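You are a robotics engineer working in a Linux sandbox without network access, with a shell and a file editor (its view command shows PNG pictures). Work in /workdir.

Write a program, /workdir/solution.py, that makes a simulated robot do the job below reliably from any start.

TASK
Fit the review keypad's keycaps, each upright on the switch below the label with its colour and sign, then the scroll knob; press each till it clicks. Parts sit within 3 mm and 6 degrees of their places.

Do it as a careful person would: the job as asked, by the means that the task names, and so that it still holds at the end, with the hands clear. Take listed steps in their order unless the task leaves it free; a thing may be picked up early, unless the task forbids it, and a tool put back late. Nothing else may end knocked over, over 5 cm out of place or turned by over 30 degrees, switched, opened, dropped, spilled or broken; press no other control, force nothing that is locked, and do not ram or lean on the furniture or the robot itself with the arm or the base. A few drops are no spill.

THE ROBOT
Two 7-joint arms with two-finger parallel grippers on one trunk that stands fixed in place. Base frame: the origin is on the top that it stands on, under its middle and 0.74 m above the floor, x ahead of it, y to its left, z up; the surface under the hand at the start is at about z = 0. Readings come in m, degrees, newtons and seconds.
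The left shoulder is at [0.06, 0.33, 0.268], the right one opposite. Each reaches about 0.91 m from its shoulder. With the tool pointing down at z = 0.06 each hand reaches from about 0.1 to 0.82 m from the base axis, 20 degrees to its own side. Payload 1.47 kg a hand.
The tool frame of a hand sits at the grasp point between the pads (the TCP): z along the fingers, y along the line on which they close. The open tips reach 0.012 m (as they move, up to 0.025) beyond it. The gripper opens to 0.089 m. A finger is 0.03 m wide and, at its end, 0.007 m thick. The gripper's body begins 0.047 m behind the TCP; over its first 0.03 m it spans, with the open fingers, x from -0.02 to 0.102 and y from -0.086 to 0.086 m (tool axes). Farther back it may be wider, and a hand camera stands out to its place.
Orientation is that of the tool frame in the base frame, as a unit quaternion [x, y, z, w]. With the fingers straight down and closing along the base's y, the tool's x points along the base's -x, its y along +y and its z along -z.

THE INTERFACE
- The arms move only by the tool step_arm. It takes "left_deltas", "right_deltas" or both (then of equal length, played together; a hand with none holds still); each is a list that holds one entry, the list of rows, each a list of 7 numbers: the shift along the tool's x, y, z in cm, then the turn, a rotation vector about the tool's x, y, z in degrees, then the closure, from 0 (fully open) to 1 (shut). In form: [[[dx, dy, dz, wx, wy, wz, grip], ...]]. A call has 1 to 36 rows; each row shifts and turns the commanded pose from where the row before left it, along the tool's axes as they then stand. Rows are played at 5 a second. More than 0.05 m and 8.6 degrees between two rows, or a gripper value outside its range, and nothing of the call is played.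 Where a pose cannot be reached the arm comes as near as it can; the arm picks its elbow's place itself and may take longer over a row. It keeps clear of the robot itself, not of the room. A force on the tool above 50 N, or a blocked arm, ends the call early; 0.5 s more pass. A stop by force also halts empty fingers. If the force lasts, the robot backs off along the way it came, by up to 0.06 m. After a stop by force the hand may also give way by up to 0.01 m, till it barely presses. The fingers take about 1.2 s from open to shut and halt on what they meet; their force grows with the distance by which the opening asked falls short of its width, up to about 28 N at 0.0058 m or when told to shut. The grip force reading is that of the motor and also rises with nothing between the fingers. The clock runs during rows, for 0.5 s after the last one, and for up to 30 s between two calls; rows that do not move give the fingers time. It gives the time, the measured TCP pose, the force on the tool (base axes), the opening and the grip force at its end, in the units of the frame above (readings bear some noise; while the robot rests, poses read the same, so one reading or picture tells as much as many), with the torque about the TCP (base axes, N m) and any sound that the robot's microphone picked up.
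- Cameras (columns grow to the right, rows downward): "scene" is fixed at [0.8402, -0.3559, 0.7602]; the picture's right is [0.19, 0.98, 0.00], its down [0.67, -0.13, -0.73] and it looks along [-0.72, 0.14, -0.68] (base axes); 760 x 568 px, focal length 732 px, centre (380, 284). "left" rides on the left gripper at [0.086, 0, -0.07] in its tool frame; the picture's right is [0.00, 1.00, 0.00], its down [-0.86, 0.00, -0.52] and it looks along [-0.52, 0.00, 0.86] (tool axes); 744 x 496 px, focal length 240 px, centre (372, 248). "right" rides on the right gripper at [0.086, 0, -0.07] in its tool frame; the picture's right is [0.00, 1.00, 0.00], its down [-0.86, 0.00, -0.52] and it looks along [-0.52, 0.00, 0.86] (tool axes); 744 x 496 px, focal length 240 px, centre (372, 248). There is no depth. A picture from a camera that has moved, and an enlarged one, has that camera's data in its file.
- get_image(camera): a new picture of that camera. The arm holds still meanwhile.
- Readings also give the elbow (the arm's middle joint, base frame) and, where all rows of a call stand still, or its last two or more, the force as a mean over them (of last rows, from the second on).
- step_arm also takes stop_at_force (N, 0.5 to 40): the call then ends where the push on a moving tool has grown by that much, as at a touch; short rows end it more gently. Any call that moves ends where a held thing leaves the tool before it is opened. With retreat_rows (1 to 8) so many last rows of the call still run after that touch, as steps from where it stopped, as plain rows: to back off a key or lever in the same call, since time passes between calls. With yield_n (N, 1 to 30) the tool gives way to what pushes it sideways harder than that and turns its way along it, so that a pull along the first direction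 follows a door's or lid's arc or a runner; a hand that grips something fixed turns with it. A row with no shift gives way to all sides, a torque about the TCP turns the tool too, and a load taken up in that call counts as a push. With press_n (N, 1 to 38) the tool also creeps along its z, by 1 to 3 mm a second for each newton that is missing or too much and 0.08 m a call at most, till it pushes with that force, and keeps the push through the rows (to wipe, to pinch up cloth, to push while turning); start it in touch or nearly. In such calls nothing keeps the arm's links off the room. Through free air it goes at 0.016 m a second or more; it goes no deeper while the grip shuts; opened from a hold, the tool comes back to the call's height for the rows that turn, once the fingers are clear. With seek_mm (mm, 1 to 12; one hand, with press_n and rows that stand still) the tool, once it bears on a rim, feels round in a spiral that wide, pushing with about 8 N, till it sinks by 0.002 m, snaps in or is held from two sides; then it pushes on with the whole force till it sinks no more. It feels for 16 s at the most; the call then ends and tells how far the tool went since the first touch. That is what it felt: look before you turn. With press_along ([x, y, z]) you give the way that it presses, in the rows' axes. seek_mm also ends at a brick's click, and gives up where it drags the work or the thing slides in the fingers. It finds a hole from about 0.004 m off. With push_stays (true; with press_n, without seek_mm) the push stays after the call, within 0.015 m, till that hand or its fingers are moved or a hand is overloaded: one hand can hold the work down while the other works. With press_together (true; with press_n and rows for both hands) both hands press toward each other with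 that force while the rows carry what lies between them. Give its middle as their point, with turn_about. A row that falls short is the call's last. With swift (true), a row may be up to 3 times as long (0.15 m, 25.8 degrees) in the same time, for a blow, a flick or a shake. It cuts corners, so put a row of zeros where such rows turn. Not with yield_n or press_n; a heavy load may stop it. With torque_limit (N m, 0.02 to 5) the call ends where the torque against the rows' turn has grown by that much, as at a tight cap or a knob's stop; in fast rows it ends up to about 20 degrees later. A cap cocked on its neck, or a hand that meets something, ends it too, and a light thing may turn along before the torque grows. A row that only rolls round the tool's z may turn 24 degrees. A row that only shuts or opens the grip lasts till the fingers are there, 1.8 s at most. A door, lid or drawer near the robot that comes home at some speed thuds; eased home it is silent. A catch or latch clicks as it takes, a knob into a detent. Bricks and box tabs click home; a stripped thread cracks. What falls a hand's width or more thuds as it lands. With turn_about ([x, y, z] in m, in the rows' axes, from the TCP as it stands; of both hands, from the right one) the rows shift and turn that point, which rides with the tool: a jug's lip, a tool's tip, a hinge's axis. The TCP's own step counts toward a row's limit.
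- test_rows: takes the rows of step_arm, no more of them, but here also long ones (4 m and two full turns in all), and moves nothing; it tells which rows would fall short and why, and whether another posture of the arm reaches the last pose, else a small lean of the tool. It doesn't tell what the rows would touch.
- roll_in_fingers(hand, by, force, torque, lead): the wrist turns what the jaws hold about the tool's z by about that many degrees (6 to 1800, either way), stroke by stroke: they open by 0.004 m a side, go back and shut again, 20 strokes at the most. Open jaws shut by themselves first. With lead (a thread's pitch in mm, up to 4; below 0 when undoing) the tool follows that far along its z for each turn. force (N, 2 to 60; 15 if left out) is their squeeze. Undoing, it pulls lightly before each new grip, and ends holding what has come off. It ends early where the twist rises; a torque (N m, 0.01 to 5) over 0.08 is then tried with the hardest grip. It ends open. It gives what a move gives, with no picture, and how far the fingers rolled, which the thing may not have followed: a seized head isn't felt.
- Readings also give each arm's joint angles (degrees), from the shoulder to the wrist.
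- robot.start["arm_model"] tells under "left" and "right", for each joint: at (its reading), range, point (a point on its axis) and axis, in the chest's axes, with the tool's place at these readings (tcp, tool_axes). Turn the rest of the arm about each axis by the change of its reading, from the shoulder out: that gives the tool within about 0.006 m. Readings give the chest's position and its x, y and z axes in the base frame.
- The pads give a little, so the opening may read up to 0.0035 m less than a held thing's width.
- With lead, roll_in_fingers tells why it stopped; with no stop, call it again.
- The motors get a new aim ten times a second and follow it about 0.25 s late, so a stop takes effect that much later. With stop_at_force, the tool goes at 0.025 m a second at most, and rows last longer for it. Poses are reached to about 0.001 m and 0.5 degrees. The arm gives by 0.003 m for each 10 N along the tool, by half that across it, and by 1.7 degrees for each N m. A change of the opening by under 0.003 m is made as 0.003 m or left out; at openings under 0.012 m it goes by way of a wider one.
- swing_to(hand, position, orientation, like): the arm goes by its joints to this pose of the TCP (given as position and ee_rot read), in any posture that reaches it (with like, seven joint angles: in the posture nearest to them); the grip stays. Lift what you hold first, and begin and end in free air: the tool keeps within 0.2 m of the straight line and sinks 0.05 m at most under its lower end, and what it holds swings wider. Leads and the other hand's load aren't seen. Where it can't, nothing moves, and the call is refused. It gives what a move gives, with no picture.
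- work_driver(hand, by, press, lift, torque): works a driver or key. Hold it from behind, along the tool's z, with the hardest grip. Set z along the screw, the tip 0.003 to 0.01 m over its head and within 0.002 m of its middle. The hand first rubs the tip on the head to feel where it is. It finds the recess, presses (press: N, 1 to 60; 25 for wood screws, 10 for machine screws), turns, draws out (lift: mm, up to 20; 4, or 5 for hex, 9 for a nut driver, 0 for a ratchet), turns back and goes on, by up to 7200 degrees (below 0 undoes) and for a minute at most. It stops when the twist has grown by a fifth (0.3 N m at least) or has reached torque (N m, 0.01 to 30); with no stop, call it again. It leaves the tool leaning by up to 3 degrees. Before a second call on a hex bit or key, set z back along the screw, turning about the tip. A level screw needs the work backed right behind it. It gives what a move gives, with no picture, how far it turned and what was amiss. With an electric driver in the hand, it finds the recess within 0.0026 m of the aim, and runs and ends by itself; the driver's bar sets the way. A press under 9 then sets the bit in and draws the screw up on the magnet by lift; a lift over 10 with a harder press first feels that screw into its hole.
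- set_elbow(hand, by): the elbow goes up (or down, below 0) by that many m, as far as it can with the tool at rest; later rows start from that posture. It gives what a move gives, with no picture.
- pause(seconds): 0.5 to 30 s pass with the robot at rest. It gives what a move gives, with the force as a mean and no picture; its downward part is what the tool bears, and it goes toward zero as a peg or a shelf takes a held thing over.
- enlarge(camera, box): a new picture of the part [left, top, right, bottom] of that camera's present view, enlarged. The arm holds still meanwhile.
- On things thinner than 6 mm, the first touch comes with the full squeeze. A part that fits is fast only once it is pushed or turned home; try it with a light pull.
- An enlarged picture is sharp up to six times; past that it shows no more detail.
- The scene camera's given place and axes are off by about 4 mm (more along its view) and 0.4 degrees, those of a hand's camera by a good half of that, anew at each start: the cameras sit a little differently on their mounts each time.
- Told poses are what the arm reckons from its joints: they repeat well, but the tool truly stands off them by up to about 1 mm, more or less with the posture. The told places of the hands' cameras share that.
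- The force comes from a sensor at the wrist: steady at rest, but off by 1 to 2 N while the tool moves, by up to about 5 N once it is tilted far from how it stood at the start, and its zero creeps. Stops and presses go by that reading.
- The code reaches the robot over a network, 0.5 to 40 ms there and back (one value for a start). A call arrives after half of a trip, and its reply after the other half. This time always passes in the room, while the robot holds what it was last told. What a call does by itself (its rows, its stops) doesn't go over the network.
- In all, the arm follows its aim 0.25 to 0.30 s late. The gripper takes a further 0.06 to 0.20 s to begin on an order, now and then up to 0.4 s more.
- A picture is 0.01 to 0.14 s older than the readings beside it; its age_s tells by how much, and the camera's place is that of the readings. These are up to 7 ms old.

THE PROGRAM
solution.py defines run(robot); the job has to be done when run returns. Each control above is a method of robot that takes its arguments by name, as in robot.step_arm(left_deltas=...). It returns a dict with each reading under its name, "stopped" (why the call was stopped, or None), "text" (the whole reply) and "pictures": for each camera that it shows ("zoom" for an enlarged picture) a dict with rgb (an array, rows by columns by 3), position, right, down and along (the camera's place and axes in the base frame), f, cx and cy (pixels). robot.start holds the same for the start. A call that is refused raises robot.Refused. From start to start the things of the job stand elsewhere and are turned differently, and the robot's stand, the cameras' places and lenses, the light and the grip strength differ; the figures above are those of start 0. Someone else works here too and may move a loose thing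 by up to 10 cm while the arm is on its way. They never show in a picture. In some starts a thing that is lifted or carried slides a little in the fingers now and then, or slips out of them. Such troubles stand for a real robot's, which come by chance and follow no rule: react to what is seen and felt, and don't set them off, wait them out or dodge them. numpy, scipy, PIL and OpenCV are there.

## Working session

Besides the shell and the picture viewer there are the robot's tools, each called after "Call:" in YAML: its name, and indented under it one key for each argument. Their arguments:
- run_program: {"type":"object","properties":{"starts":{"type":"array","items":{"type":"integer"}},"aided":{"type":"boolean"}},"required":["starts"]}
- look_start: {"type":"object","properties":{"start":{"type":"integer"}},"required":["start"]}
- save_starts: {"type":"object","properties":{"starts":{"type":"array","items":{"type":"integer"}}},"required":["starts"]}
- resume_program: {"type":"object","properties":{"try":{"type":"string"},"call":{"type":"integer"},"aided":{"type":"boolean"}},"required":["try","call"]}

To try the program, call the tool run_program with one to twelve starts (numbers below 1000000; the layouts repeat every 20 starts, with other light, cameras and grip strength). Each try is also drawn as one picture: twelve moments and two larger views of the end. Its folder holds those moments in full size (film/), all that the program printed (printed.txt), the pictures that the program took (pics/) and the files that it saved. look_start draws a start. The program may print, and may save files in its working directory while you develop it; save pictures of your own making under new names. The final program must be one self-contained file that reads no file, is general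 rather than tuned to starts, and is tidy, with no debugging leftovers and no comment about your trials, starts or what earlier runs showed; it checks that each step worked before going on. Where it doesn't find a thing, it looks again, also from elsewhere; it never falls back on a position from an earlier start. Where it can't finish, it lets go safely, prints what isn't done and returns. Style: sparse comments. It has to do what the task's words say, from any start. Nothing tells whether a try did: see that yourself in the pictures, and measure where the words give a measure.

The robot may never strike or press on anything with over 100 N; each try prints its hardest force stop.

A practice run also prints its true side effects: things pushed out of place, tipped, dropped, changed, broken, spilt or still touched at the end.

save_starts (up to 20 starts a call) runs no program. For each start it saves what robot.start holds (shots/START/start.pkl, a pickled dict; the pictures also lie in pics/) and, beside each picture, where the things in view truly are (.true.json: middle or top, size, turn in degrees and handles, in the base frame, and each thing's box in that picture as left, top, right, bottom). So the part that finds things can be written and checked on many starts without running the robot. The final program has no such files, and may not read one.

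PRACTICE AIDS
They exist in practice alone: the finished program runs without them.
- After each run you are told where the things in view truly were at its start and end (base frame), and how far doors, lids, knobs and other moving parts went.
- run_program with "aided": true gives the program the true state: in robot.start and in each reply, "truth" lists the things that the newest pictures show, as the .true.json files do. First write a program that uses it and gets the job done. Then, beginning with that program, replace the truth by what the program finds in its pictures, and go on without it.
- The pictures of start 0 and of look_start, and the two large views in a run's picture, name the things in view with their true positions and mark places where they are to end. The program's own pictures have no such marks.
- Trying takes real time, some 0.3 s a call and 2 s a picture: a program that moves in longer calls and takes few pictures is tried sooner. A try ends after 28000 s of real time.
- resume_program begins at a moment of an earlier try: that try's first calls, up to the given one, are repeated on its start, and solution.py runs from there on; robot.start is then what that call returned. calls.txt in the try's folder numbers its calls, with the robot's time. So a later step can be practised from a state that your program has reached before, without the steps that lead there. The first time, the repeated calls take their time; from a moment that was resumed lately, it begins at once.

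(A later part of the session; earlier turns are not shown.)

Call:
run_program:
  starts: [100,101,102,103,104,105,106,107,108,109,110,111]
  aided: false

```text
start 100: the program ran to its end; ended at 592 s after 527 calls; force stops 0; side effects: none; picture: runs/023_start100/film.png
truly, at the start (base frame, m): review keypad middle [0.196, -0.027, 0.017], turned 169.0 degrees; one-star keycap middle [0.253, -0.178, 0.012], turned -86.0 degrees; two-star keycap middle [0.354, -0.269, 0.012], turned -100.0 degrees; three-star keycap middle [0.301, -0.311, 0.012], turned -2.0 degrees; four-star keycap middle [0.304, -0.223, 0.012], turned -88.0 degrees; five-star keycap middle [0.357, -0.181, 0.012], turned -97.0 degrees; remove keycap middle [0.405, -0.308, 0.012], turned -89.0 degrees; report keycap middle [0.409, -0.188, 0.012], turned -96.0 degrees; reply keycap middle [0.407, -0.248, 0.012], turned -92.0 degrees; up keycap middle [0.251, -0.266, 0.012], turned -92.0 degrees; down keycap middle [0.305, -0.179, 0.012], turned -92.0 degrees; undo keycap middle [0.353, -0.313, 0.012], turned 178.0 degrees; done keycap middle [0.252, -0.222, 0.012], turned -83.0 degrees; scroll knob middle [0.249, -0.31, 0.013], turned -92.0 degrees; rubber stamp middle [0.32, -0.43, 0.039], turned -85.0 degrees; mug middle [0.549, -0.04, 0.038], turned -115.0 degrees
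truly, at the end (base frame, m): review keypad middle [0.196, -0.027, 0.017], turned 169.0 degrees; one-star keycap middle [0.26, -0.077, 0.032], turned 169.0 degrees; two-star keycap middle [0.232, -0.072, 0.032], turned 170.0 degrees; three-star keycap middle [0.205, -0.066, 0.032], turned 169.0 degrees; four-star keycap middle [0.177, -0.061, 0.032], turned 169.0 degrees; five-star keycap middle [0.15, -0.056, 0.032], turned 169.0 degrees; remove keycap middle [0.259, -0.034, 0.032], turned 169.0 degrees; report keycap middle [0.213, -0.025, 0.032], turned 169.0 degrees; reply keycap middle [0.167, -0.016, 0.032], turned 169.0 degrees; up keycap middle [0.276, 0.006, 0.032], turned 169.0 degrees; down keycap middle [0.248, 0.011, 0.032], turned 169.0 degrees; undo keycap middle [0.193, 0.021, 0.032], turned 169.0 degrees; done keycap middle [0.166, 0.027, 0.032], turned 169.0 degrees; scroll knob middle [0.116, -0.045, 0.033], turned -22.0 degrees; keycap tray middle [0.329, -0.246, 0.004], turned -92.0 degrees; note sheet middle [0.352, 0.319, 0.009], its own corners [[0.335, 0.211, 0.003], [0.453, 0.276, 0.012], [0.369, 0.427, 0.012], [0.252, 0.361, 0.001]], 100% lying open
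truly, parts that move: left mouse button slides from 0 (shut) to 1 (open) mm: -0 at the start, -0 to -0 on the way, -0 at the end; right arrow key slides from 0 (shut) to 1 (open) mm: -0 at the start, -0 to -0 on the way, -0 at the end; right mouse button slides from 0 (shut) to 1 (open) mm: -0 at the start, -0 to -0 on the way, -0 at the end
22 mm keycap for the switch at (-16, 38) mm: it isn't where it was

start 101: the program ran to its end; ended at 527 s after 466 calls; force stops 0; side effects: none; picture: runs/023_start101/film.png
truly, at the start (base frame, m): review keypad middle [0.195, -0.009, 0.017], turned -17.0 degrees; one-star keycap middle [0.247, -0.177, 0.012], turned -83.0 degrees; two-star keycap middle [0.353, -0.263, 0.012], turned -97.0 degrees; three-star keycap middle [0.302, -0.308, 0.012], turned 1.0 degrees; four-star keycap middle [0.3, -0.22, 0.012], turned -85.0 degrees; five-star keycap middle [0.351, -0.175, 0.012], turned -94.0 degrees; remove keycap middle [0.406, -0.299, 0.012], turned -86.0 degrees; report keycap middle [0.403, -0.179, 0.012], turned -93.0 degrees; reply keycap middle [0.405, -0.239, 0.012], turned -89.0 degrees; up keycap middle [0.249, -0.265, 0.012], turned -89.0 degrees; down keycap middle [0.299, -0.176, 0.012], turned -89.0 degrees; undo keycap middle [0.354, -0.307, 0.012], turned -179.0 degrees; done keycap middle [0.248, -0.221, 0.012], turned -80.0 degrees; scroll knob middle [0.25, -0.309, 0.013], turned -89.0 degrees; rubber stamp middle [0.32, -0.43, 0.039], turned -85.0 degrees; mug middle [0.549, -0.04, 0.038], turned -115.0 degrees
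truly, at the end (base frame, m): review keypad middle [0.194, -0.009, 0.017], turned -16.0 degrees; one-star keycap middle [0.136, 0.046, 0.032], turned -16.0 degrees; two-star keycap middle [0.162, 0.039, 0.032], turned -16.0 degrees; three-star keycap middle [0.189, 0.031, 0.032], turned -16.0 degrees; four-star keycap middle [0.216, 0.023, 0.032], turned -16.0 degrees; five-star keycap middle [0.243, 0.015, 0.032], turned -16.0 degrees; remove keycap middle [0.132, 0.004, 0.032], turned -16.0 degrees; report keycap middle [0.178, -0.01, 0.032], turned -16.0 degrees; reply keycap middle [0.223, -0.023, 0.032], turned -17.0 degrees; up keycap middle [0.112, -0.034, 0.032], turned -17.0 degrees; down keycap middle [0.139, -0.042, 0.032], turned -16.0 degrees; undo keycap middle [0.193, -0.058, 0.032], turned -16.0 degrees; done keycap middle [0.219, -0.066, 0.032], turned -17.0 degrees; scroll knob middle [0.276, 0.001, 0.033], turned -15.0 degrees; computer mouse middle [0.425, 0.106, 0.018], turned -77.0 degrees; left mouse button middle [0.455, 0.11, 0.031], slid to -0.0 (shut 0.0, open 0.001)
truly, parts that move: left mouse button slides from 0 (shut) to 1 (open) mm: -0 at the start, -0 to -0 on the way, -0 at the end; right arrow key slides from 0 (shut) to 1 (open) mm: -0 at the start, -0 to -0 on the way, -0 at the end; right mouse button slides from 0 (shut) to 1 (open) mm: -0 at the start, -0 to -0 on the way, -0 at the end

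start 102: the program ran to its end; ended at 593 s after 527 calls; force stops 0; side effects: none; picture: runs/023_start102/film.png
truly, at the start (base frame, m): review keypad middle [0.21, -0.044, 0.017], turned 1.0 degrees; one-star keycap middle [0.229, -0.195, 0.012], turned -73.0 degrees; two-star keycap middle [0.347, -0.262, 0.012], turned -87.0 degrees; three-star keycap middle [0.304, -0.314, 0.012], turned 11.0 degrees; four-star keycap middle [0.288, -0.228, 0.012], turned -75.0 degrees; five-star keycap middle [0.331, -0.175, 0.012], turned -84.0 degrees; remove keycap middle [0.405, -0.289, 0.012], turned -76.0 degrees; report keycap middle [0.383, -0.171, 0.012], turned -83.0 degrees; reply keycap middle [0.394, -0.23, 0.012], turned -79.0 degrees; up keycap middle [0.245, -0.281, 0.012], turned -79.0 degrees; down keycap middle [0.28, -0.185, 0.012], turned -79.0 degrees; undo keycap middle [0.355, -0.305, 0.012], turned -169.0 degrees; done keycap middle [0.237, -0.238, 0.012], turned -70.0 degrees; scroll knob middle [0.253, -0.324, 0.013], turned -79.0 degrees; desk fan vanes middle [0.687, -0.544, 0.265], turned to 0.0 degrees (shut 0.0, open 180.0); rubber stamp middle [0.32, -0.43, 0.039], turned -85.0 degrees
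truly, at the end (base frame, m): review keypad middle [0.21, -0.044, 0.017], turned 1.0 degrees; one-star keycap middle [0.138, -0.008, 0.032], turned 0.0 degrees; two-star keycap middle [0.166, -0.007, 0.032], turned 1.0 degrees; three-star keycap middle [0.194, -0.007, 0.032], turned 1.0 degrees; four-star keycap middle [0.222, -0.007, 0.032], turned 0.0 degrees; five-star keycap middle [0.25, -0.006, 0.032], turned 1.0 degrees; remove keycap middle [0.147, -0.05, 0.032], turned 1.0 degrees; report keycap middle [0.194, -0.049, 0.032], turned 1.0 degrees; reply keycap middle [0.241, -0.049, 0.032], turned 1.0 degrees; up keycap middle [0.139, -0.092, 0.032], turned 1.0 degrees; down keycap middle [0.167, -0.091, 0.032], turned 1.0 degrees; undo keycap middle [0.223, -0.091, 0.032], turned 1.0 degrees; done keycap middle [0.251, -0.09, 0.032], turned 0.0 degrees; scroll knob middle [0.285, -0.01, 0.033], turned 13.0 degrees; computer mouse middle [0.425, 0.106, 0.018], turned -77.0 degrees; keycap tray middle [0.318, -0.245, 0.004], turned -79.0 degrees
truly, parts that move: desk fan vanes turns from 0 (shut) to 180 (open) degrees: 0 at the start, 0 to 0 on the way, 0 at the end; left mouse button slides from 0 (shut) to 1 (open) mm: -0 at the start, -0 to -0 on the way, -0 at the end; right mouse button slides from 0 (shut) to 1 (open) mm: -0 at the start, -0 to -0 on the way, -0 at the end
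22 mm keycap for the switch at (-16, 38) mm: the fingers didn't shut on it

start 103: the program ran to its end; ended at 637 s after 548 calls; force stops 0; side effects: none; picture: runs/023_start103/film.png
truly, at the start (base frame, m): review keypad middle [0.214, 0.049, 0.017], turned 40.0 degrees; one-star keycap middle [0.259, -0.188, 0.012], turned -84.0 degrees; two-star keycap middle [0.363, -0.276, 0.012], turned -98.0 degrees; three-star keycap middle [0.311, -0.32, 0.012], turned 0.0 degrees; four-star keycap middle [0.311, -0.232, 0.012], turned -86.0 degrees; five-star keycap middle [0.363, -0.188, 0.012], turned -95.0 degrees; remove keycap middle [0.415, -0.314, 0.012], turned -87.0 degrees; report keycap middle [0.415, -0.194, 0.012], turned -94.0 degrees; reply keycap middle [0.415, -0.254, 0.012], turned -90.0 degrees; up keycap middle [0.259, -0.276, 0.012], turned -90.0 degrees; down keycap middle [0.311, -0.188, 0.012], turned -90.0 degrees; undo keycap middle [0.363, -0.32, 0.012], turned -180.0 degrees; done keycap middle [0.259, -0.232, 0.012], turned -81.0 degrees; scroll knob middle [0.259, -0.32, 0.013], turned -90.0 degrees; mug middle [0.549, -0.04, 0.038], turned -115.0 degrees; right mouse button middle [0.46, 0.089, 0.023], slid to -0.0 (shut 0.0, open 0.001)
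truly, at the end (base frame, m): review keypad middle [0.214, 0.048, 0.017], turned 40.0 degrees; one-star keycap middle [0.135, 0.03, 0.032], turned 40.0 degrees; two-star keycap middle [0.156, 0.048, 0.032], turned 40.0 degrees; three-star keycap middle [0.178, 0.066, 0.032], turned 40.0 degrees; four-star keycap middle [0.199, 0.084, 0.032], turned 40.0 degrees; five-star keycap middle [0.221, 0.103, 0.032], turned 40.0 degrees; remove keycap middle [0.169, 0.004, 0.032], turned 40.0 degrees; report keycap middle [0.205, 0.034, 0.032], turned 40.0 degrees; reply keycap middle [0.241, 0.065, 0.032], turned 41.0 degrees; up keycap middle [0.189, -0.034, 0.032], turned 41.0 degrees; down keycap middle [0.211, -0.016, 0.032], turned 41.0 degrees; undo keycap middle [0.253, 0.02, 0.032], turned 40.0 degrees; done keycap middle [0.275, 0.038, 0.032], turned 40.0 degrees; scroll knob middle [0.25, 0.122, 0.033], turned -3.0 degrees; mouse back button middle [0.416, 0.129, 0.027], slid to -0.0 (shut 0.0, open 0.001); computer mouse middle [0.425, 0.106, 0.018], turned -77.0 degrees
truly, parts that move: right mouse button slides from 0 (shut) to 1 (open) mm: -0 at the start, -0 to -0 on the way, -0 at the end; desk fan vanes turns from 0 (shut) to 180 (open) degrees: 0 at the start, 0 to 0 on the way, 0 at the end; mouse back button slides from 0 (shut) to 1 (open) mm: -0 at the start, -0 to -0 on the way, -0 at the end; right arrow key slides from 0 (shut) to 1 (open) mm: -0 at the start, -0 to -0 on the way, -0 at the end

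start 104: the program ran to its end; ended at 752 s after 668 calls; force stops 0; side effects: none; picture: runs/023_start104/film.png
truly, at the start (base frame, m): review keypad middle [0.207, -0.039, 0.017], turned 82.0 degrees; one-star keycap middle [0.2, -0.19, 0.012], turned -84.0 degrees; two-star keycap middle [0.305, -0.277, 0.012], turned -98.0 degrees; three-star keycap middle [0.253, -0.321, 0.012], turned 0.0 degrees; four-star keycap middle [0.253, -0.233, 0.012], turned -86.0 degrees; five-star keycap middle [0.304, -0.189, 0.012], turned -95.0 degrees; remove keycap middle [0.357, -0.315, 0.012], turned -87.0 degrees; report keycap middle [0.356, -0.195, 0.012], turned -94.0 degrees; reply keycap middle [0.357, -0.255, 0.012], turned -90.0 degrees; up keycap middle [0.201, -0.278, 0.012], turned -90.0 degrees; down keycap middle [0.252, -0.189, 0.012], turned -90.0 degrees; undo keycap middle [0.305, -0.321, 0.012], turned -180.0 degrees; done keycap middle [0.201, -0.234, 0.012], turned -81.0 degrees; scroll knob middle [0.201, -0.322, 0.013], turned -90.0 degrees; mug middle [0.549, -0.04, 0.038], turned -115.0 degrees; right mouse button middle [0.46, 0.089, 0.023], slid to -0.0 (shut 0.0, open 0.001)
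truly, at the end (base frame, m): review keypad middle [0.207, -0.039, 0.017], turned 82.0 degrees; one-star keycap middle [0.16, -0.105, 0.032], turned 82.0 degrees; two-star keycap middle [0.164, -0.077, 0.032], turned 82.0 degrees; three-star keycap middle [0.168, -0.05, 0.032], turned 82.0 degrees; four-star keycap middle [0.172, -0.022, 0.032], turned 82.0 degrees; five-star keycap middle [0.176, 0.006, 0.032], turned 82.0 degrees; remove keycap middle [0.203, -0.102, 0.032], turned 82.0 degrees; report keycap middle [0.21, -0.055, 0.032], turned 82.0 degrees; reply keycap middle [0.216, -0.009, 0.032], turned 82.0 degrees; up keycap middle [0.244, -0.117, 0.032], turned 82.0 degrees; down keycap middle [0.247, -0.089, 0.032], turned 82.0 degrees; undo keycap middle [0.255, -0.034, 0.032], turned 82.0 degrees; done keycap middle [0.259, -0.006, 0.032], turned 81.0 degrees; scroll knob middle [0.185, 0.04, 0.033], turned -8.0 degrees; keycap tray middle [0.279, -0.255, 0.004], turned -90.0 degrees; computer mouse middle [0.425, 0.106, 0.018], turned -77.0 degrees
truly, parts that move: right mouse button slides from 0 (shut) to 1 (open) mm: -0 at the start, -0 to -0 on the way, -0 at the end; left mouse button slides from 0 (shut) to 1 (open) mm: -0 at the start, -0 to -0 on the way, -0 at the end; right arrow key slides from 0 (shut) to 1 (open) mm: -0 at the start, -0 to -0 on the way, -0 at the end
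scroll knob: the fingers didn't get round it

start 105: the program ran to its end; ended at 586 s after 512 calls; force stops 0; side effects: none; picture: runs/023_start105/film.png
truly, at the start (base frame, m): review keypad middle [0.191, 0.027, 0.017], turned -174.0 degrees; one-star keycap middle [0.222, -0.199, 0.012], turned -82.0 degrees; two-star keycap middle [0.329, -0.282, 0.012], turned -96.0 degrees; three-star keycap middle [0.279, -0.328, 0.012], turned 2.0 degrees; four-star keycap middle [0.275, -0.24, 0.012], turned -84.0 degrees; five-star keycap middle [0.325, -0.194, 0.012], turned -93.0 degrees; remove keycap middle [0.383, -0.318, 0.012], turned -85.0 degrees; report keycap middle [0.378, -0.198, 0.012], turned -92.0 degrees; reply keycap middle [0.38, -0.258, 0.012], turned -88.0 degrees; up keycap middle [0.225, -0.287, 0.012], turned -88.0 degrees; down keycap middle [0.274, -0.196, 0.012], turned -88.0 degrees; undo keycap middle [0.331, -0.326, 0.012], turned -178.0 degrees; done keycap middle [0.223, -0.243, 0.012], turned -79.0 degrees; scroll knob middle [0.227, -0.33, 0.013], turned -88.0 degrees; mug middle [0.549, -0.04, 0.038], turned -115.0 degrees; desk fan vanes middle [0.687, -0.544, 0.265], turned to 0.0 degrees (shut 0.0, open 180.0)
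truly, at the end (base frame, m): review keypad middle [0.191, 0.026, 0.017], turned -174.0 degrees; one-star keycap middle [0.266, -0.003, 0.032], turned -174.0 degrees; two-star keycap middle [0.239, -0.006, 0.032], turned -173.0 degrees; three-star keycap middle [0.211, -0.009, 0.032], turned -174.0 degrees; four-star keycap middle [0.183, -0.012, 0.032], turned -174.0 degrees; five-star keycap middle [0.155, -0.015, 0.032], turned -174.0 degrees; remove keycap middle [0.253, 0.038, 0.032], turned -173.0 degrees; report keycap middle [0.206, 0.033, 0.032], turned -174.0 degrees; reply keycap middle [0.159, 0.028, 0.032], turned -173.0 degrees; up keycap middle [0.257, 0.081, 0.032], turned -173.0 degrees; down keycap middle [0.229, 0.078, 0.032], turned -174.0 degrees; undo keycap middle [0.174, 0.071, 0.032], turned -173.0 degrees; done keycap middle [0.146, 0.068, 0.032], turned -174.0 degrees; scroll knob middle [0.12, -0.015, 0.033], turned 9.0 degrees; mouse back button middle [0.416, 0.129, 0.027], slid to -0.0 (shut 0.0, open 0.001); computer mouse middle [0.425, 0.106, 0.018], turned -77.0 degrees
truly, parts that move: desk fan vanes turns from 0 (shut) to 180 (open) degrees: 0 at the start, 0 to 0 on the way, 0 at the end; mouse forward button slides from 0 (shut) to 1 (open) mm: -0 at the start, -0 to -0 on the way, -0 at the end; right arrow key slides from 0 (shut) to 1 (open) mm: -0 at the start, -0 to -0 on the way, -0 at the end; down arrow key slides from 0 (shut) to 1 (open) mm: -0 at the start, -0 to -0 on the way, -0 at the end; mouse back button slides from 0 (shut) to 1 (open) mm: -0 at the start, -0 to -0 on the way, -0 at the end

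start 106: the program ran to its end; ended at 566 s after 503 calls; force stops 0; side effects: none; picture: runs/023_start106/film.png
truly, at the start (base frame, m): review keypad middle [0.209, -0.035, 0.017], turned -87.0 degrees; one-star keycap middle [0.216, -0.215, 0.012], turned -84.0 degrees; two-star keycap middle [0.32, -0.303, 0.012], turned -98.0 degrees; three-star keycap middle [0.268, -0.347, 0.012], turned 0.0 degrees; four-star keycap middle [0.268, -0.259, 0.012], turned -86.0 degrees; five-star keycap middle [0.32, -0.215, 0.012], turned -95.0 degrees; remove keycap middle [0.372, -0.341, 0.012], turned -87.0 degrees; report keycap middle [0.372, -0.221, 0.012], turned -94.0 degrees; reply keycap middle [0.372, -0.281, 0.012], turned -90.0 degrees; up keycap middle [0.216, -0.303, 0.012], turned -90.0 degrees; down keycap middle [0.268, -0.215, 0.012], turned -90.0 degrees; undo keycap middle [0.32, -0.347, 0.012], turned -180.0 degrees; done keycap middle [0.216, -0.259, 0.012], turned -81.0 degrees; scroll knob middle [0.216, -0.347, 0.013], turned -90.0 degrees; mug middle [0.549, -0.04, 0.038], turned -115.0 degrees; desk fan vanes middle [0.687, -0.545, 0.265], turned to 0.0 degrees (shut 0.0, open 180.0)
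truly, at the end (base frame, m): review keypad middle [0.209, -0.035, 0.017], turned -87.0 degrees; one-star keycap middle [0.242, 0.039, 0.032], turned -87.0 degrees; two-star keycap middle [0.244, 0.011, 0.032], turned -87.0 degrees; three-star keycap middle [0.245, -0.017, 0.032], turned -87.0 degrees; four-star keycap middle [0.246, -0.045, 0.032], turned -86.0 degrees; five-star keycap middle [0.248, -0.073, 0.032], turned -87.0 degrees; remove keycap middle [0.201, 0.028, 0.032], turned -87.0 degrees; report keycap middle [0.203, -0.019, 0.032], turned -87.0 degrees; reply keycap middle [0.205, -0.066, 0.032], turned -86.0 degrees; up keycap middle [0.158, 0.035, 0.032], turned -87.0 degrees; down keycap middle [0.16, 0.007, 0.032], turned -87.0 degrees; undo keycap middle [0.162, -0.049, 0.032], turned -87.0 degrees; done keycap middle [0.164, -0.077, 0.032], turned -88.0 degrees; scroll knob middle [0.245, -0.108, 0.033], turned -88.0 degrees; mouse back button middle [0.416, 0.129, 0.027], slid to -0.0 (shut 0.0, open 0.001); computer mouse middle [0.425, 0.106, 0.018], turned -77.0 degrees
truly, parts that move: desk fan vanes turns from 0 (shut) to 180 (open) degrees: 0 at the start, 0 to 0 on the way, 0 at the end; mouse back button slides from 0 (shut) to 1 (open) mm: -0 at the start, -0 to -0 on the way, -0 at the end

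start 107: the program ran to its end; ended at 143 s after 109 calls; force stops 0; side effects: none; picture: runs/023_start107/film.png
truly, at the start (base frame, m): review keypad middle [0.348, -0.038, 0.017], turned -6.0 degrees; one-star keycap middle [0.212, -0.186, 0.012], turned -81.0 degrees; two-star keycap middle [0.32, -0.267, 0.012], turned -95.0 degrees; three-star keycap middle [0.271, -0.314, 0.012], turned 3.0 degrees; four-star keycap middle [0.266, -0.226, 0.012], turned -83.0 degrees; five-star keycap middle [0.315, -0.18, 0.012], turned -92.0 degrees; remove keycap middle [0.375, -0.302, 0.012], turned -84.0 degrees; report keycap middle [0.368, -0.183, 0.012], turned -91.0 degrees; reply keycap middle [0.371, -0.243, 0.012], turned -87.0 degrees; up keycap middle [0.217, -0.273, 0.012], turned -87.0 degrees; down keycap middle [0.264, -0.183, 0.012], turned -87.0 degrees; undo keycap middle [0.323, -0.311, 0.012], turned -177.0 degrees; done keycap middle [0.214, -0.229, 0.012], turned -78.0 degrees; scroll knob middle [0.219, -0.317, 0.013], turned -87.0 degrees; mug middle [0.549, -0.04, 0.038], turned -115.0 degrees; right mouse button middle [0.46, 0.089, 0.023], slid to -0.0 (shut 0.0, open 0.001)
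truly, at the end (base frame, m): review keypad middle [0.348, -0.038, 0.017], turned -6.0 degrees; one-star keycap middle [0.212, -0.186, 0.012], turned -81.0 degrees; two-star keycap middle [0.32, -0.267, 0.012], turned -95.0 degrees; three-star keycap middle [0.271, -0.314, 0.012], turned 3.0 degrees; four-star keycap middle [0.266, -0.226, 0.012], turned -83.0 degrees; five-star keycap middle [0.315, -0.18, 0.012], turned -92.0 degrees; remove keycap middle [0.375, -0.302, 0.012], turned -84.0 degrees; report keycap middle [0.368, -0.183, 0.012], turned -91.0 degrees; reply keycap middle [0.371, -0.243, 0.012], turned -87.0 degrees; up keycap middle [0.217, -0.273, 0.012], turned -87.0 degrees; down keycap middle [0.264, -0.183, 0.012], turned -87.0 degrees; undo keycap middle [0.323, -0.311, 0.012], turned -177.0 degrees; done keycap middle [0.214, -0.229, 0.012], turned -78.0 degrees; scroll knob middle [0.219, -0.317, 0.013], turned -87.0 degrees; note sheet middle [0.352, 0.319, 0.009], its own corners [[0.335, 0.211, 0.003], [0.453, 0.276, 0.012], [0.369, 0.427, 0.012], [0.252, 0.361, 0.001]], 100% lying open; booklet middle [0.343, 0.332, 0.007], its own corners [[0.339, 0.206, 0.003], [0.346, 0.21, 0.005], [0.234, 0.388, 0.001], [0.228, 0.384, 0.0]], 52% lying open
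truly, parts that move: right mouse button slides from 0 (shut) to 1 (open) mm: -0 at the start, -0 to -0 on the way, -0 at the end; left mouse button slides from 0 (shut) to 1 (open) mm: -0 at the start, -0 to -0 on the way, -0 at the end
Giving up: the keypad can't be measured
Not done: the 22 mm keycap for the switch at (-72, 38) mm is not fitted.
Not done: the 22 mm keycap for the switch at (-44, 38) mm is not fitted.
Not done: the 22 mm keycap for the switch at (-16, 38) mm is not fitted.
Not done: the 22 mm keycap for the switch at (12, 38) mm is not fitted.
Not done: the 22 mm keycap for the switch at (40, 38) mm is not fitted.
Not done: the 40 mm keycap for the switch at (-63, -4) mm is not fitted.
Not done: the 40 mm keycap for the switch at (-16, -4) mm is not fitted.
Not done: the 40 mm keycap for the switch at (31, -4) mm is not fitted.
Not done: the 22 mm keycap for the switch at (-72, -46) mm is not fitted.
Not done: the 22 mm keycap for the switch at (-44, -46) mm is not fitted.
Not done: the 22 mm keycap for the switch at (12, -46) mm is not fitted.
Not done: the 22 mm keycap for the switch at (40, -46) mm is not fitted.
Not done: the scroll knob is not fitted.

start 108: the program ran to its end; ended at 587 s after 504 calls; force stops 0; side effects: none; picture: runs/023_start108/film.png
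truly, at the start (base frame, m): review keypad middle [0.222, 0.046, 0.017], turned -31.0 degrees; one-star keycap middle [0.221, -0.193, 0.012], turned -83.0 degrees; two-star keycap middle [0.327, -0.279, 0.012], turned -97.0 degrees; three-star keycap middle [0.276, -0.324, 0.012], turned 1.0 degrees; four-star keycap middle [0.274, -0.236, 0.012], turned -85.0 degrees; five-star keycap middle [0.325, -0.191, 0.012], turned -94.0 degrees; remove keycap middle [0.379, -0.316, 0.012], turned -86.0 degrees; report keycap middle [0.377, -0.196, 0.012], turned -93.0 degrees; reply keycap middle [0.378, -0.256, 0.012], turned -89.0 degrees; up keycap middle [0.223, -0.281, 0.012], turned -89.0 degrees; down keycap middle [0.273, -0.192, 0.012], turned -89.0 degrees; undo keycap middle [0.328, -0.323, 0.012], turned -179.0 degrees; done keycap middle [0.222, -0.237, 0.012], turned -80.0 degrees; scroll knob middle [0.224, -0.325, 0.013], turned -89.0 degrees; mug middle [0.549, -0.04, 0.038], turned -115.0 degrees; right mouse button middle [0.46, 0.089, 0.023], slid to -0.0 (shut 0.0, open 0.001)
truly, at the end (base frame, m): review keypad middle [0.222, 0.046, 0.017], turned -31.0 degrees; one-star keycap middle [0.179, 0.114, 0.032], turned -31.0 degrees; two-star keycap middle [0.203, 0.1, 0.032], turned -30.0 degrees; three-star keycap middle [0.227, 0.086, 0.032], turned -31.0 degrees; four-star keycap middle [0.251, 0.071, 0.032], turned -31.0 degrees; five-star keycap middle [0.275, 0.057, 0.032], turned -31.0 degrees; remove keycap middle [0.165, 0.073, 0.032], turned -31.0 degrees; report keycap middle [0.205, 0.049, 0.032], turned -30.0 degrees; reply keycap middle [0.246, 0.025, 0.032], turned -31.0 degrees; up keycap middle [0.136, 0.042, 0.032], turned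 -31.0 degrees; down keycap middle [0.16, 0.028, 0.032], turned -31.0 degrees; undo keycap middle [0.208, -0.001, 0.032], turned -31.0 degrees; done keycap middle [0.232, -0.015, 0.032], turned -32.0 degrees; scroll knob middle [0.303, 0.036, 0.033], turned -30.0 degrees; mouse back button middle [0.416, 0.129, 0.027], slid to -0.0 (shut 0.0, open 0.001); mouse forward button middle [0.431, 0.132, 0.027], slid to -0.0 (shut 0.0, open 0.001)
truly, parts that move: right mouse button slides from 0 (shut) to 1 (open) mm: -0 at the start, -0 to -0 on the way, -0 at the end; mouse back button slides from 0 (shut) to 1 (open) mm: -0 at the start, -0 to -0 on the way, -0 at the end; right arrow key slides from 0 (shut) to 1 (open) mm: -0 at the start, -0 to -0 on the way, -0 at the end; mouse forward button slides from 0 (shut) to 1 (open) mm: -0 at the start, -0 to -0 on the way, -0 at the end; down arrow key slides from 0 (shut) to 1 (open) mm: -0 at the start, -0 to -0 on the way, -0 at the end

start 109: the program ran to its end; ended at 653 s after 582 calls; force stops 0; side effects: none; picture: runs/023_start109/film.png
truly, at the start (base frame, m): review keypad middle [0.212, -0.001, 0.017], turned 111.0 degrees; one-star keycap middle [0.213, -0.206, 0.012], turned -82.0 degrees; two-star keycap middle [0.319, -0.291, 0.012], turned -96.0 degrees; three-star keycap middle [0.268, -0.337, 0.012], turned 2.0 degrees; four-star keycap middle [0.266, -0.249, 0.012], turned -84.0 degrees; five-star keycap middle [0.316, -0.203, 0.012], turned -93.0 degrees; remove keycap middle [0.372, -0.327, 0.012], turned -85.0 degrees; report keycap middle [0.369, -0.207, 0.012], turned -92.0 degrees; reply keycap middle [0.37, -0.267, 0.012], turned -88.0 degrees; up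 keycap middle [0.215, -0.294, 0.012], turned -88.0 degrees; down keycap middle [0.265, -0.205, 0.012], turned -88.0 degrees; undo keycap middle [0.32, -0.335, 0.012], turned -178.0 degrees; done keycap middle [0.214, -0.25, 0.012], turned -79.0 degrees; scroll knob middle [0.216, -0.338, 0.013], turned -88.0 degrees; mug middle [0.549, -0.04, 0.038], turned -115.0 degrees; right mouse button middle [0.46, 0.089, 0.023], slid to -0.0 (shut 0.0, open 0.001)
truly, at the end (base frame, m): review keypad middle [0.212, 0.0, 0.017], turned 111.0 degrees; one-star keycap middle [0.203, -0.081, 0.032], turned 110.0 degrees; two-star keycap middle [0.193, -0.055, 0.032], turned 111.0 degrees; three-star keycap middle [0.183, -0.028, 0.032], turned 111.0 degrees; four-star keycap middle [0.173, -0.002, 0.032], turned 111.0 degrees; five-star keycap middle [0.163, 0.024, 0.032], turned 111.0 degrees; remove keycap middle [0.239, -0.058, 0.032], turned 111.0 degrees; report keycap middle [0.222, -0.014, 0.032], turned 111.0 degrees; reply keycap middle [0.206, 0.03, 0.032], turned 111.0 degrees; up keycap middle [0.281, -0.051, 0.032], turned 110.0 degrees; down keycap middle [0.272, -0.025, 0.032], turned 111.0 degrees; undo keycap middle [0.252, 0.027, 0.032], turned 110.0 degrees; done keycap middle [0.242, 0.053, 0.032], turned 110.0 degrees; scroll knob middle [0.155, 0.058, 0.033], turned -23.0 degrees; computer mouse middle [0.425, 0.106, 0.018], turned -77.0 degrees; right mouse button middle [0.46, 0.089, 0.023], slid to -0.0 (shut 0.0, open 0.001)
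truly, parts that move: right mouse button slides from 0 (shut) to 1 (open) mm: -0 at the start, -0 to -0 on the way, -0 at the end; left mouse button slides from 0 (shut) to 1 (open) mm: -0 at the start, -0 to -0 on the way, -0 at the end; right arrow key slides from 0 (shut) to 1 (open) mm: -0 at the start, -0 to -0 on the way, -0 at the end

start 110: the program ran to its end; ended at 583 s after 528 calls; force stops 0; side effects: none; picture: runs/023_start110/film.png
truly, at the start (base frame, m): review keypad middle [0.198, 0.028, 0.017], turned -130.0 degrees; one-star keycap middle [0.208, -0.191, 0.012], turned -87.0 degrees; two-star keycap middle [0.308, -0.284, 0.012], turned -101.0 degrees; three-star keycap middle [0.254, -0.325, 0.012], turned -3.0 degrees; four-star keycap middle [0.258, -0.238, 0.012], turned -89.0 degrees; five-star keycap middle [0.312, -0.196, 0.012], turned -98.0 degrees; remove keycap middle [0.358, -0.325, 0.012], turned -90.0 degrees; report keycap middle [0.364, -0.205, 0.012], turned -97.0 degrees; reply keycap middle [0.361, -0.265, 0.012], turned -93.0 degrees; up keycap middle [0.204, -0.279, 0.012], turned -93.0 degrees; down keycap middle [0.26, -0.194, 0.012], turned -93.0 degrees; undo keycap middle [0.306, -0.328, 0.012], turned 177.0 degrees; done keycap middle [0.206, -0.235, 0.012], turned -84.0 degrees; scroll knob middle [0.202, -0.323, 0.013], turned -93.0 degrees; desk fan vanes middle [0.687, -0.545, 0.265], turned to 0.0 degrees (shut 0.0, open 180.0); rubber stamp middle [0.32, -0.43, 0.039], turned -85.0 degrees
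truly, at the end (base frame, m): review keypad middle [0.198, 0.028, 0.017], turned -130.0 degrees; one-star keycap middle [0.272, 0.06, 0.032], turned -129.0 degrees; two-star keycap middle [0.254, 0.038, 0.032], turned -129.0 degrees; three-star keycap middle [0.237, 0.017, 0.032], turned -130.0 degrees; four-star keycap middle [0.219, -0.005, 0.032], turned -130.0 degrees; five-star keycap middle [0.201, -0.027, 0.032], turned -130.0 degrees; remove keycap middle [0.234, 0.08, 0.032], turned -130.0 degrees; report keycap middle [0.204, 0.043, 0.032], turned -130.0 degrees; reply keycap middle [0.174, 0.007, 0.032], turned -129.0 degrees; up keycap middle [0.208, 0.113, 0.032], turned -130.0 degrees; down keycap middle [0.19, 0.092, 0.032], turned -130.0 degrees; undo keycap middle [0.154, 0.049, 0.032], turned -130.0 degrees; done keycap middle [0.136, 0.027, 0.032], turned -130.0 degrees; scroll knob middle [0.175, -0.051, 0.033], turned -43.0 degrees; computer mouse middle [0.425, 0.106, 0.018], turned -77.0 degrees; left mouse button middle [0.455, 0.11, 0.031], slid to -0.0 (shut 0.0, open 0.001)
truly, parts that move: desk fan vanes turns from 0 (shut) to 180 (open) degrees: 0 at the start, 0 to 0 on the way, 0 at the end; left mouse button slides from 0 (shut) to 1 (open) mm: -0 at the start, -0 to -0 on the way, -0 at the end; right mouse button slides from 0 (shut) to 1 (open) mm: -0 at the start, -0 to -0 on the way, -0 at the end; right arrow key slides from 0 (shut) to 1 (open) mm: -0 at the start, -0 to -0 on the way, -0 at the end; down arrow key slides from 0 (shut) to 1 (open) mm: -0 at the start, -0 to -0 on the way, -0 at the end

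start 111: the program ran to its end; ended at 698 s after 570 calls; force stops 0; side effects: none; picture: runs/023_start111/film.png
truly, at the start (base frame, m): review keypad middle [0.209, 0.017, 0.017], turned 161.0 degrees; one-star keycap middle [0.245, -0.191, 0.012], turned -82.0 degrees; two-star keycap middle [0.352, -0.276, 0.012], turned -96.0 degrees; three-star keycap middle [0.301, -0.322, 0.012], turned 2.0 degrees; four-star keycap middle [0.298, -0.234, 0.012], turned -84.0 degrees; five-star keycap middle [0.349, -0.188, 0.012], turned -93.0 degrees; remove keycap middle [0.405, -0.312, 0.012], turned -85.0 degrees; report keycap middle [0.401, -0.192, 0.012], turned -92.0 degrees; reply keycap middle [0.403, -0.252, 0.012], turned -88.0 degrees; up keycap middle [0.248, -0.279, 0.012], turned -88.0 degrees; down keycap middle [0.297, -0.19, 0.012], turned -88.0 degrees; undo keycap middle [0.353, -0.32, 0.012], turned -178.0 degrees; done keycap middle [0.246, -0.235, 0.012], turned -79.0 degrees; scroll knob middle [0.249, -0.323, 0.013], turned -88.0 degrees; mug middle [0.549, -0.04, 0.038], turned -115.0 degrees; right mouse button middle [0.46, 0.089, 0.023], slid to -0.0 (shut 0.0, open 0.001)
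truly, at the end (base frame, m): review keypad middle [0.209, 0.017, 0.017], turned 161.0 degrees; one-star keycap middle [0.265, -0.042, 0.032], turned 160.0 degrees; two-star keycap middle [0.238, -0.033, 0.032], turned 161.0 degrees; three-star keycap middle [0.212, -0.024, 0.032], turned 160.0 degrees; four-star keycap middle [0.299, -0.234, 0.012], turned -84.0 degrees; five-star keycap middle [0.337, -0.239, 0.012], turned -91.0 degrees; remove keycap middle [0.27, 0.0, 0.032], turned 160.0 degrees; report keycap middle [0.226, 0.016, 0.032], turned 161.0 degrees; reply keycap middle [0.182, 0.032, 0.032], turned 160.0 degrees; up keycap middle [0.293, 0.037, 0.032], turned 160.0 degrees; down keycap middle [0.266, 0.046, 0.032], turned 160.0 degrees; undo keycap middle [0.214, 0.065, 0.032], turned 160.0 degrees; done keycap middle [0.187, 0.074, 0.032], turned 160.0 degrees; scroll knob middle [0.25, -0.323, 0.013], turned -88.0 degrees; note sheet middle [0.352, 0.319, 0.009], its own corners [[0.335, 0.211, 0.003], [0.452, 0.276, 0.012], [0.369, 0.427, 0.012], [0.252, 0.361, 0.001]], 100% lying open; booklet middle [0.343, 0.332, 0.007], its own corners [[0.339, 0.206, 0.003], [0.346, 0.21, 0.005], [0.234, 0.388, 0.001], [0.228, 0.384, 0.0]], 52% lying open
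truly, parts that move: right mouse button slides from 0 (shut) to 1 (open) mm: -0 at the start, -0 to -0 on the way, -0 at the end; desk fan vanes turns from 0 (shut) to 180 (open) degrees: 0 at the start, 0 to 0 on the way, 0 at the end; mouse back button slides from 0 (shut) to 1 (open) mm: -0 at the start, -0 to -0 on the way, -0 at the end; right arrow key slides from 0 (shut) to 1 (open) mm: -0 at the start, -0 to -0 on the way, -0 at the end
22 mm keycap for the switch at (40, 38) mm: it isn't where it was
22 mm keycap for the switch at (12, 38) mm: the fingers didn't get round it
22 mm keycap for the switch at (40, 38) mm: the fingers didn't get round it
22 mm keycap for the switch at (12, 38) mm: the fingers didn't get round it
22 mm keycap for the switch at (40, 38) mm: the fingers didn't get round it
22 mm keycap for the switch at (12, 38) mm: the fingers didn't get round it
22 mm keycap for the switch at (40, 38) mm: the fingers didn't get round it
22 mm keycap for the switch at (12, 38) mm: the fingers didn't get round it
22 mm keycap for the switch at (40, 38) mm: the fingers didn't get round it
22 mm keycap for the switch at (12, 38) mm: the fingers didn't get round it
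22 mm keycap for the switch at (40, 38) mm: the fingers didn't get round it
22 mm keycap for the switch at (12, 38) mm: the fingers didn't get round it
Giving up: too many tries
Not done: the 22 mm keycap for the switch at (12, 38) mm is not fitted.
Not done: the 22 mm keycap for the switch at (40, 38) mm is not fitted.
Not done: the scroll knob is not fitted.
```

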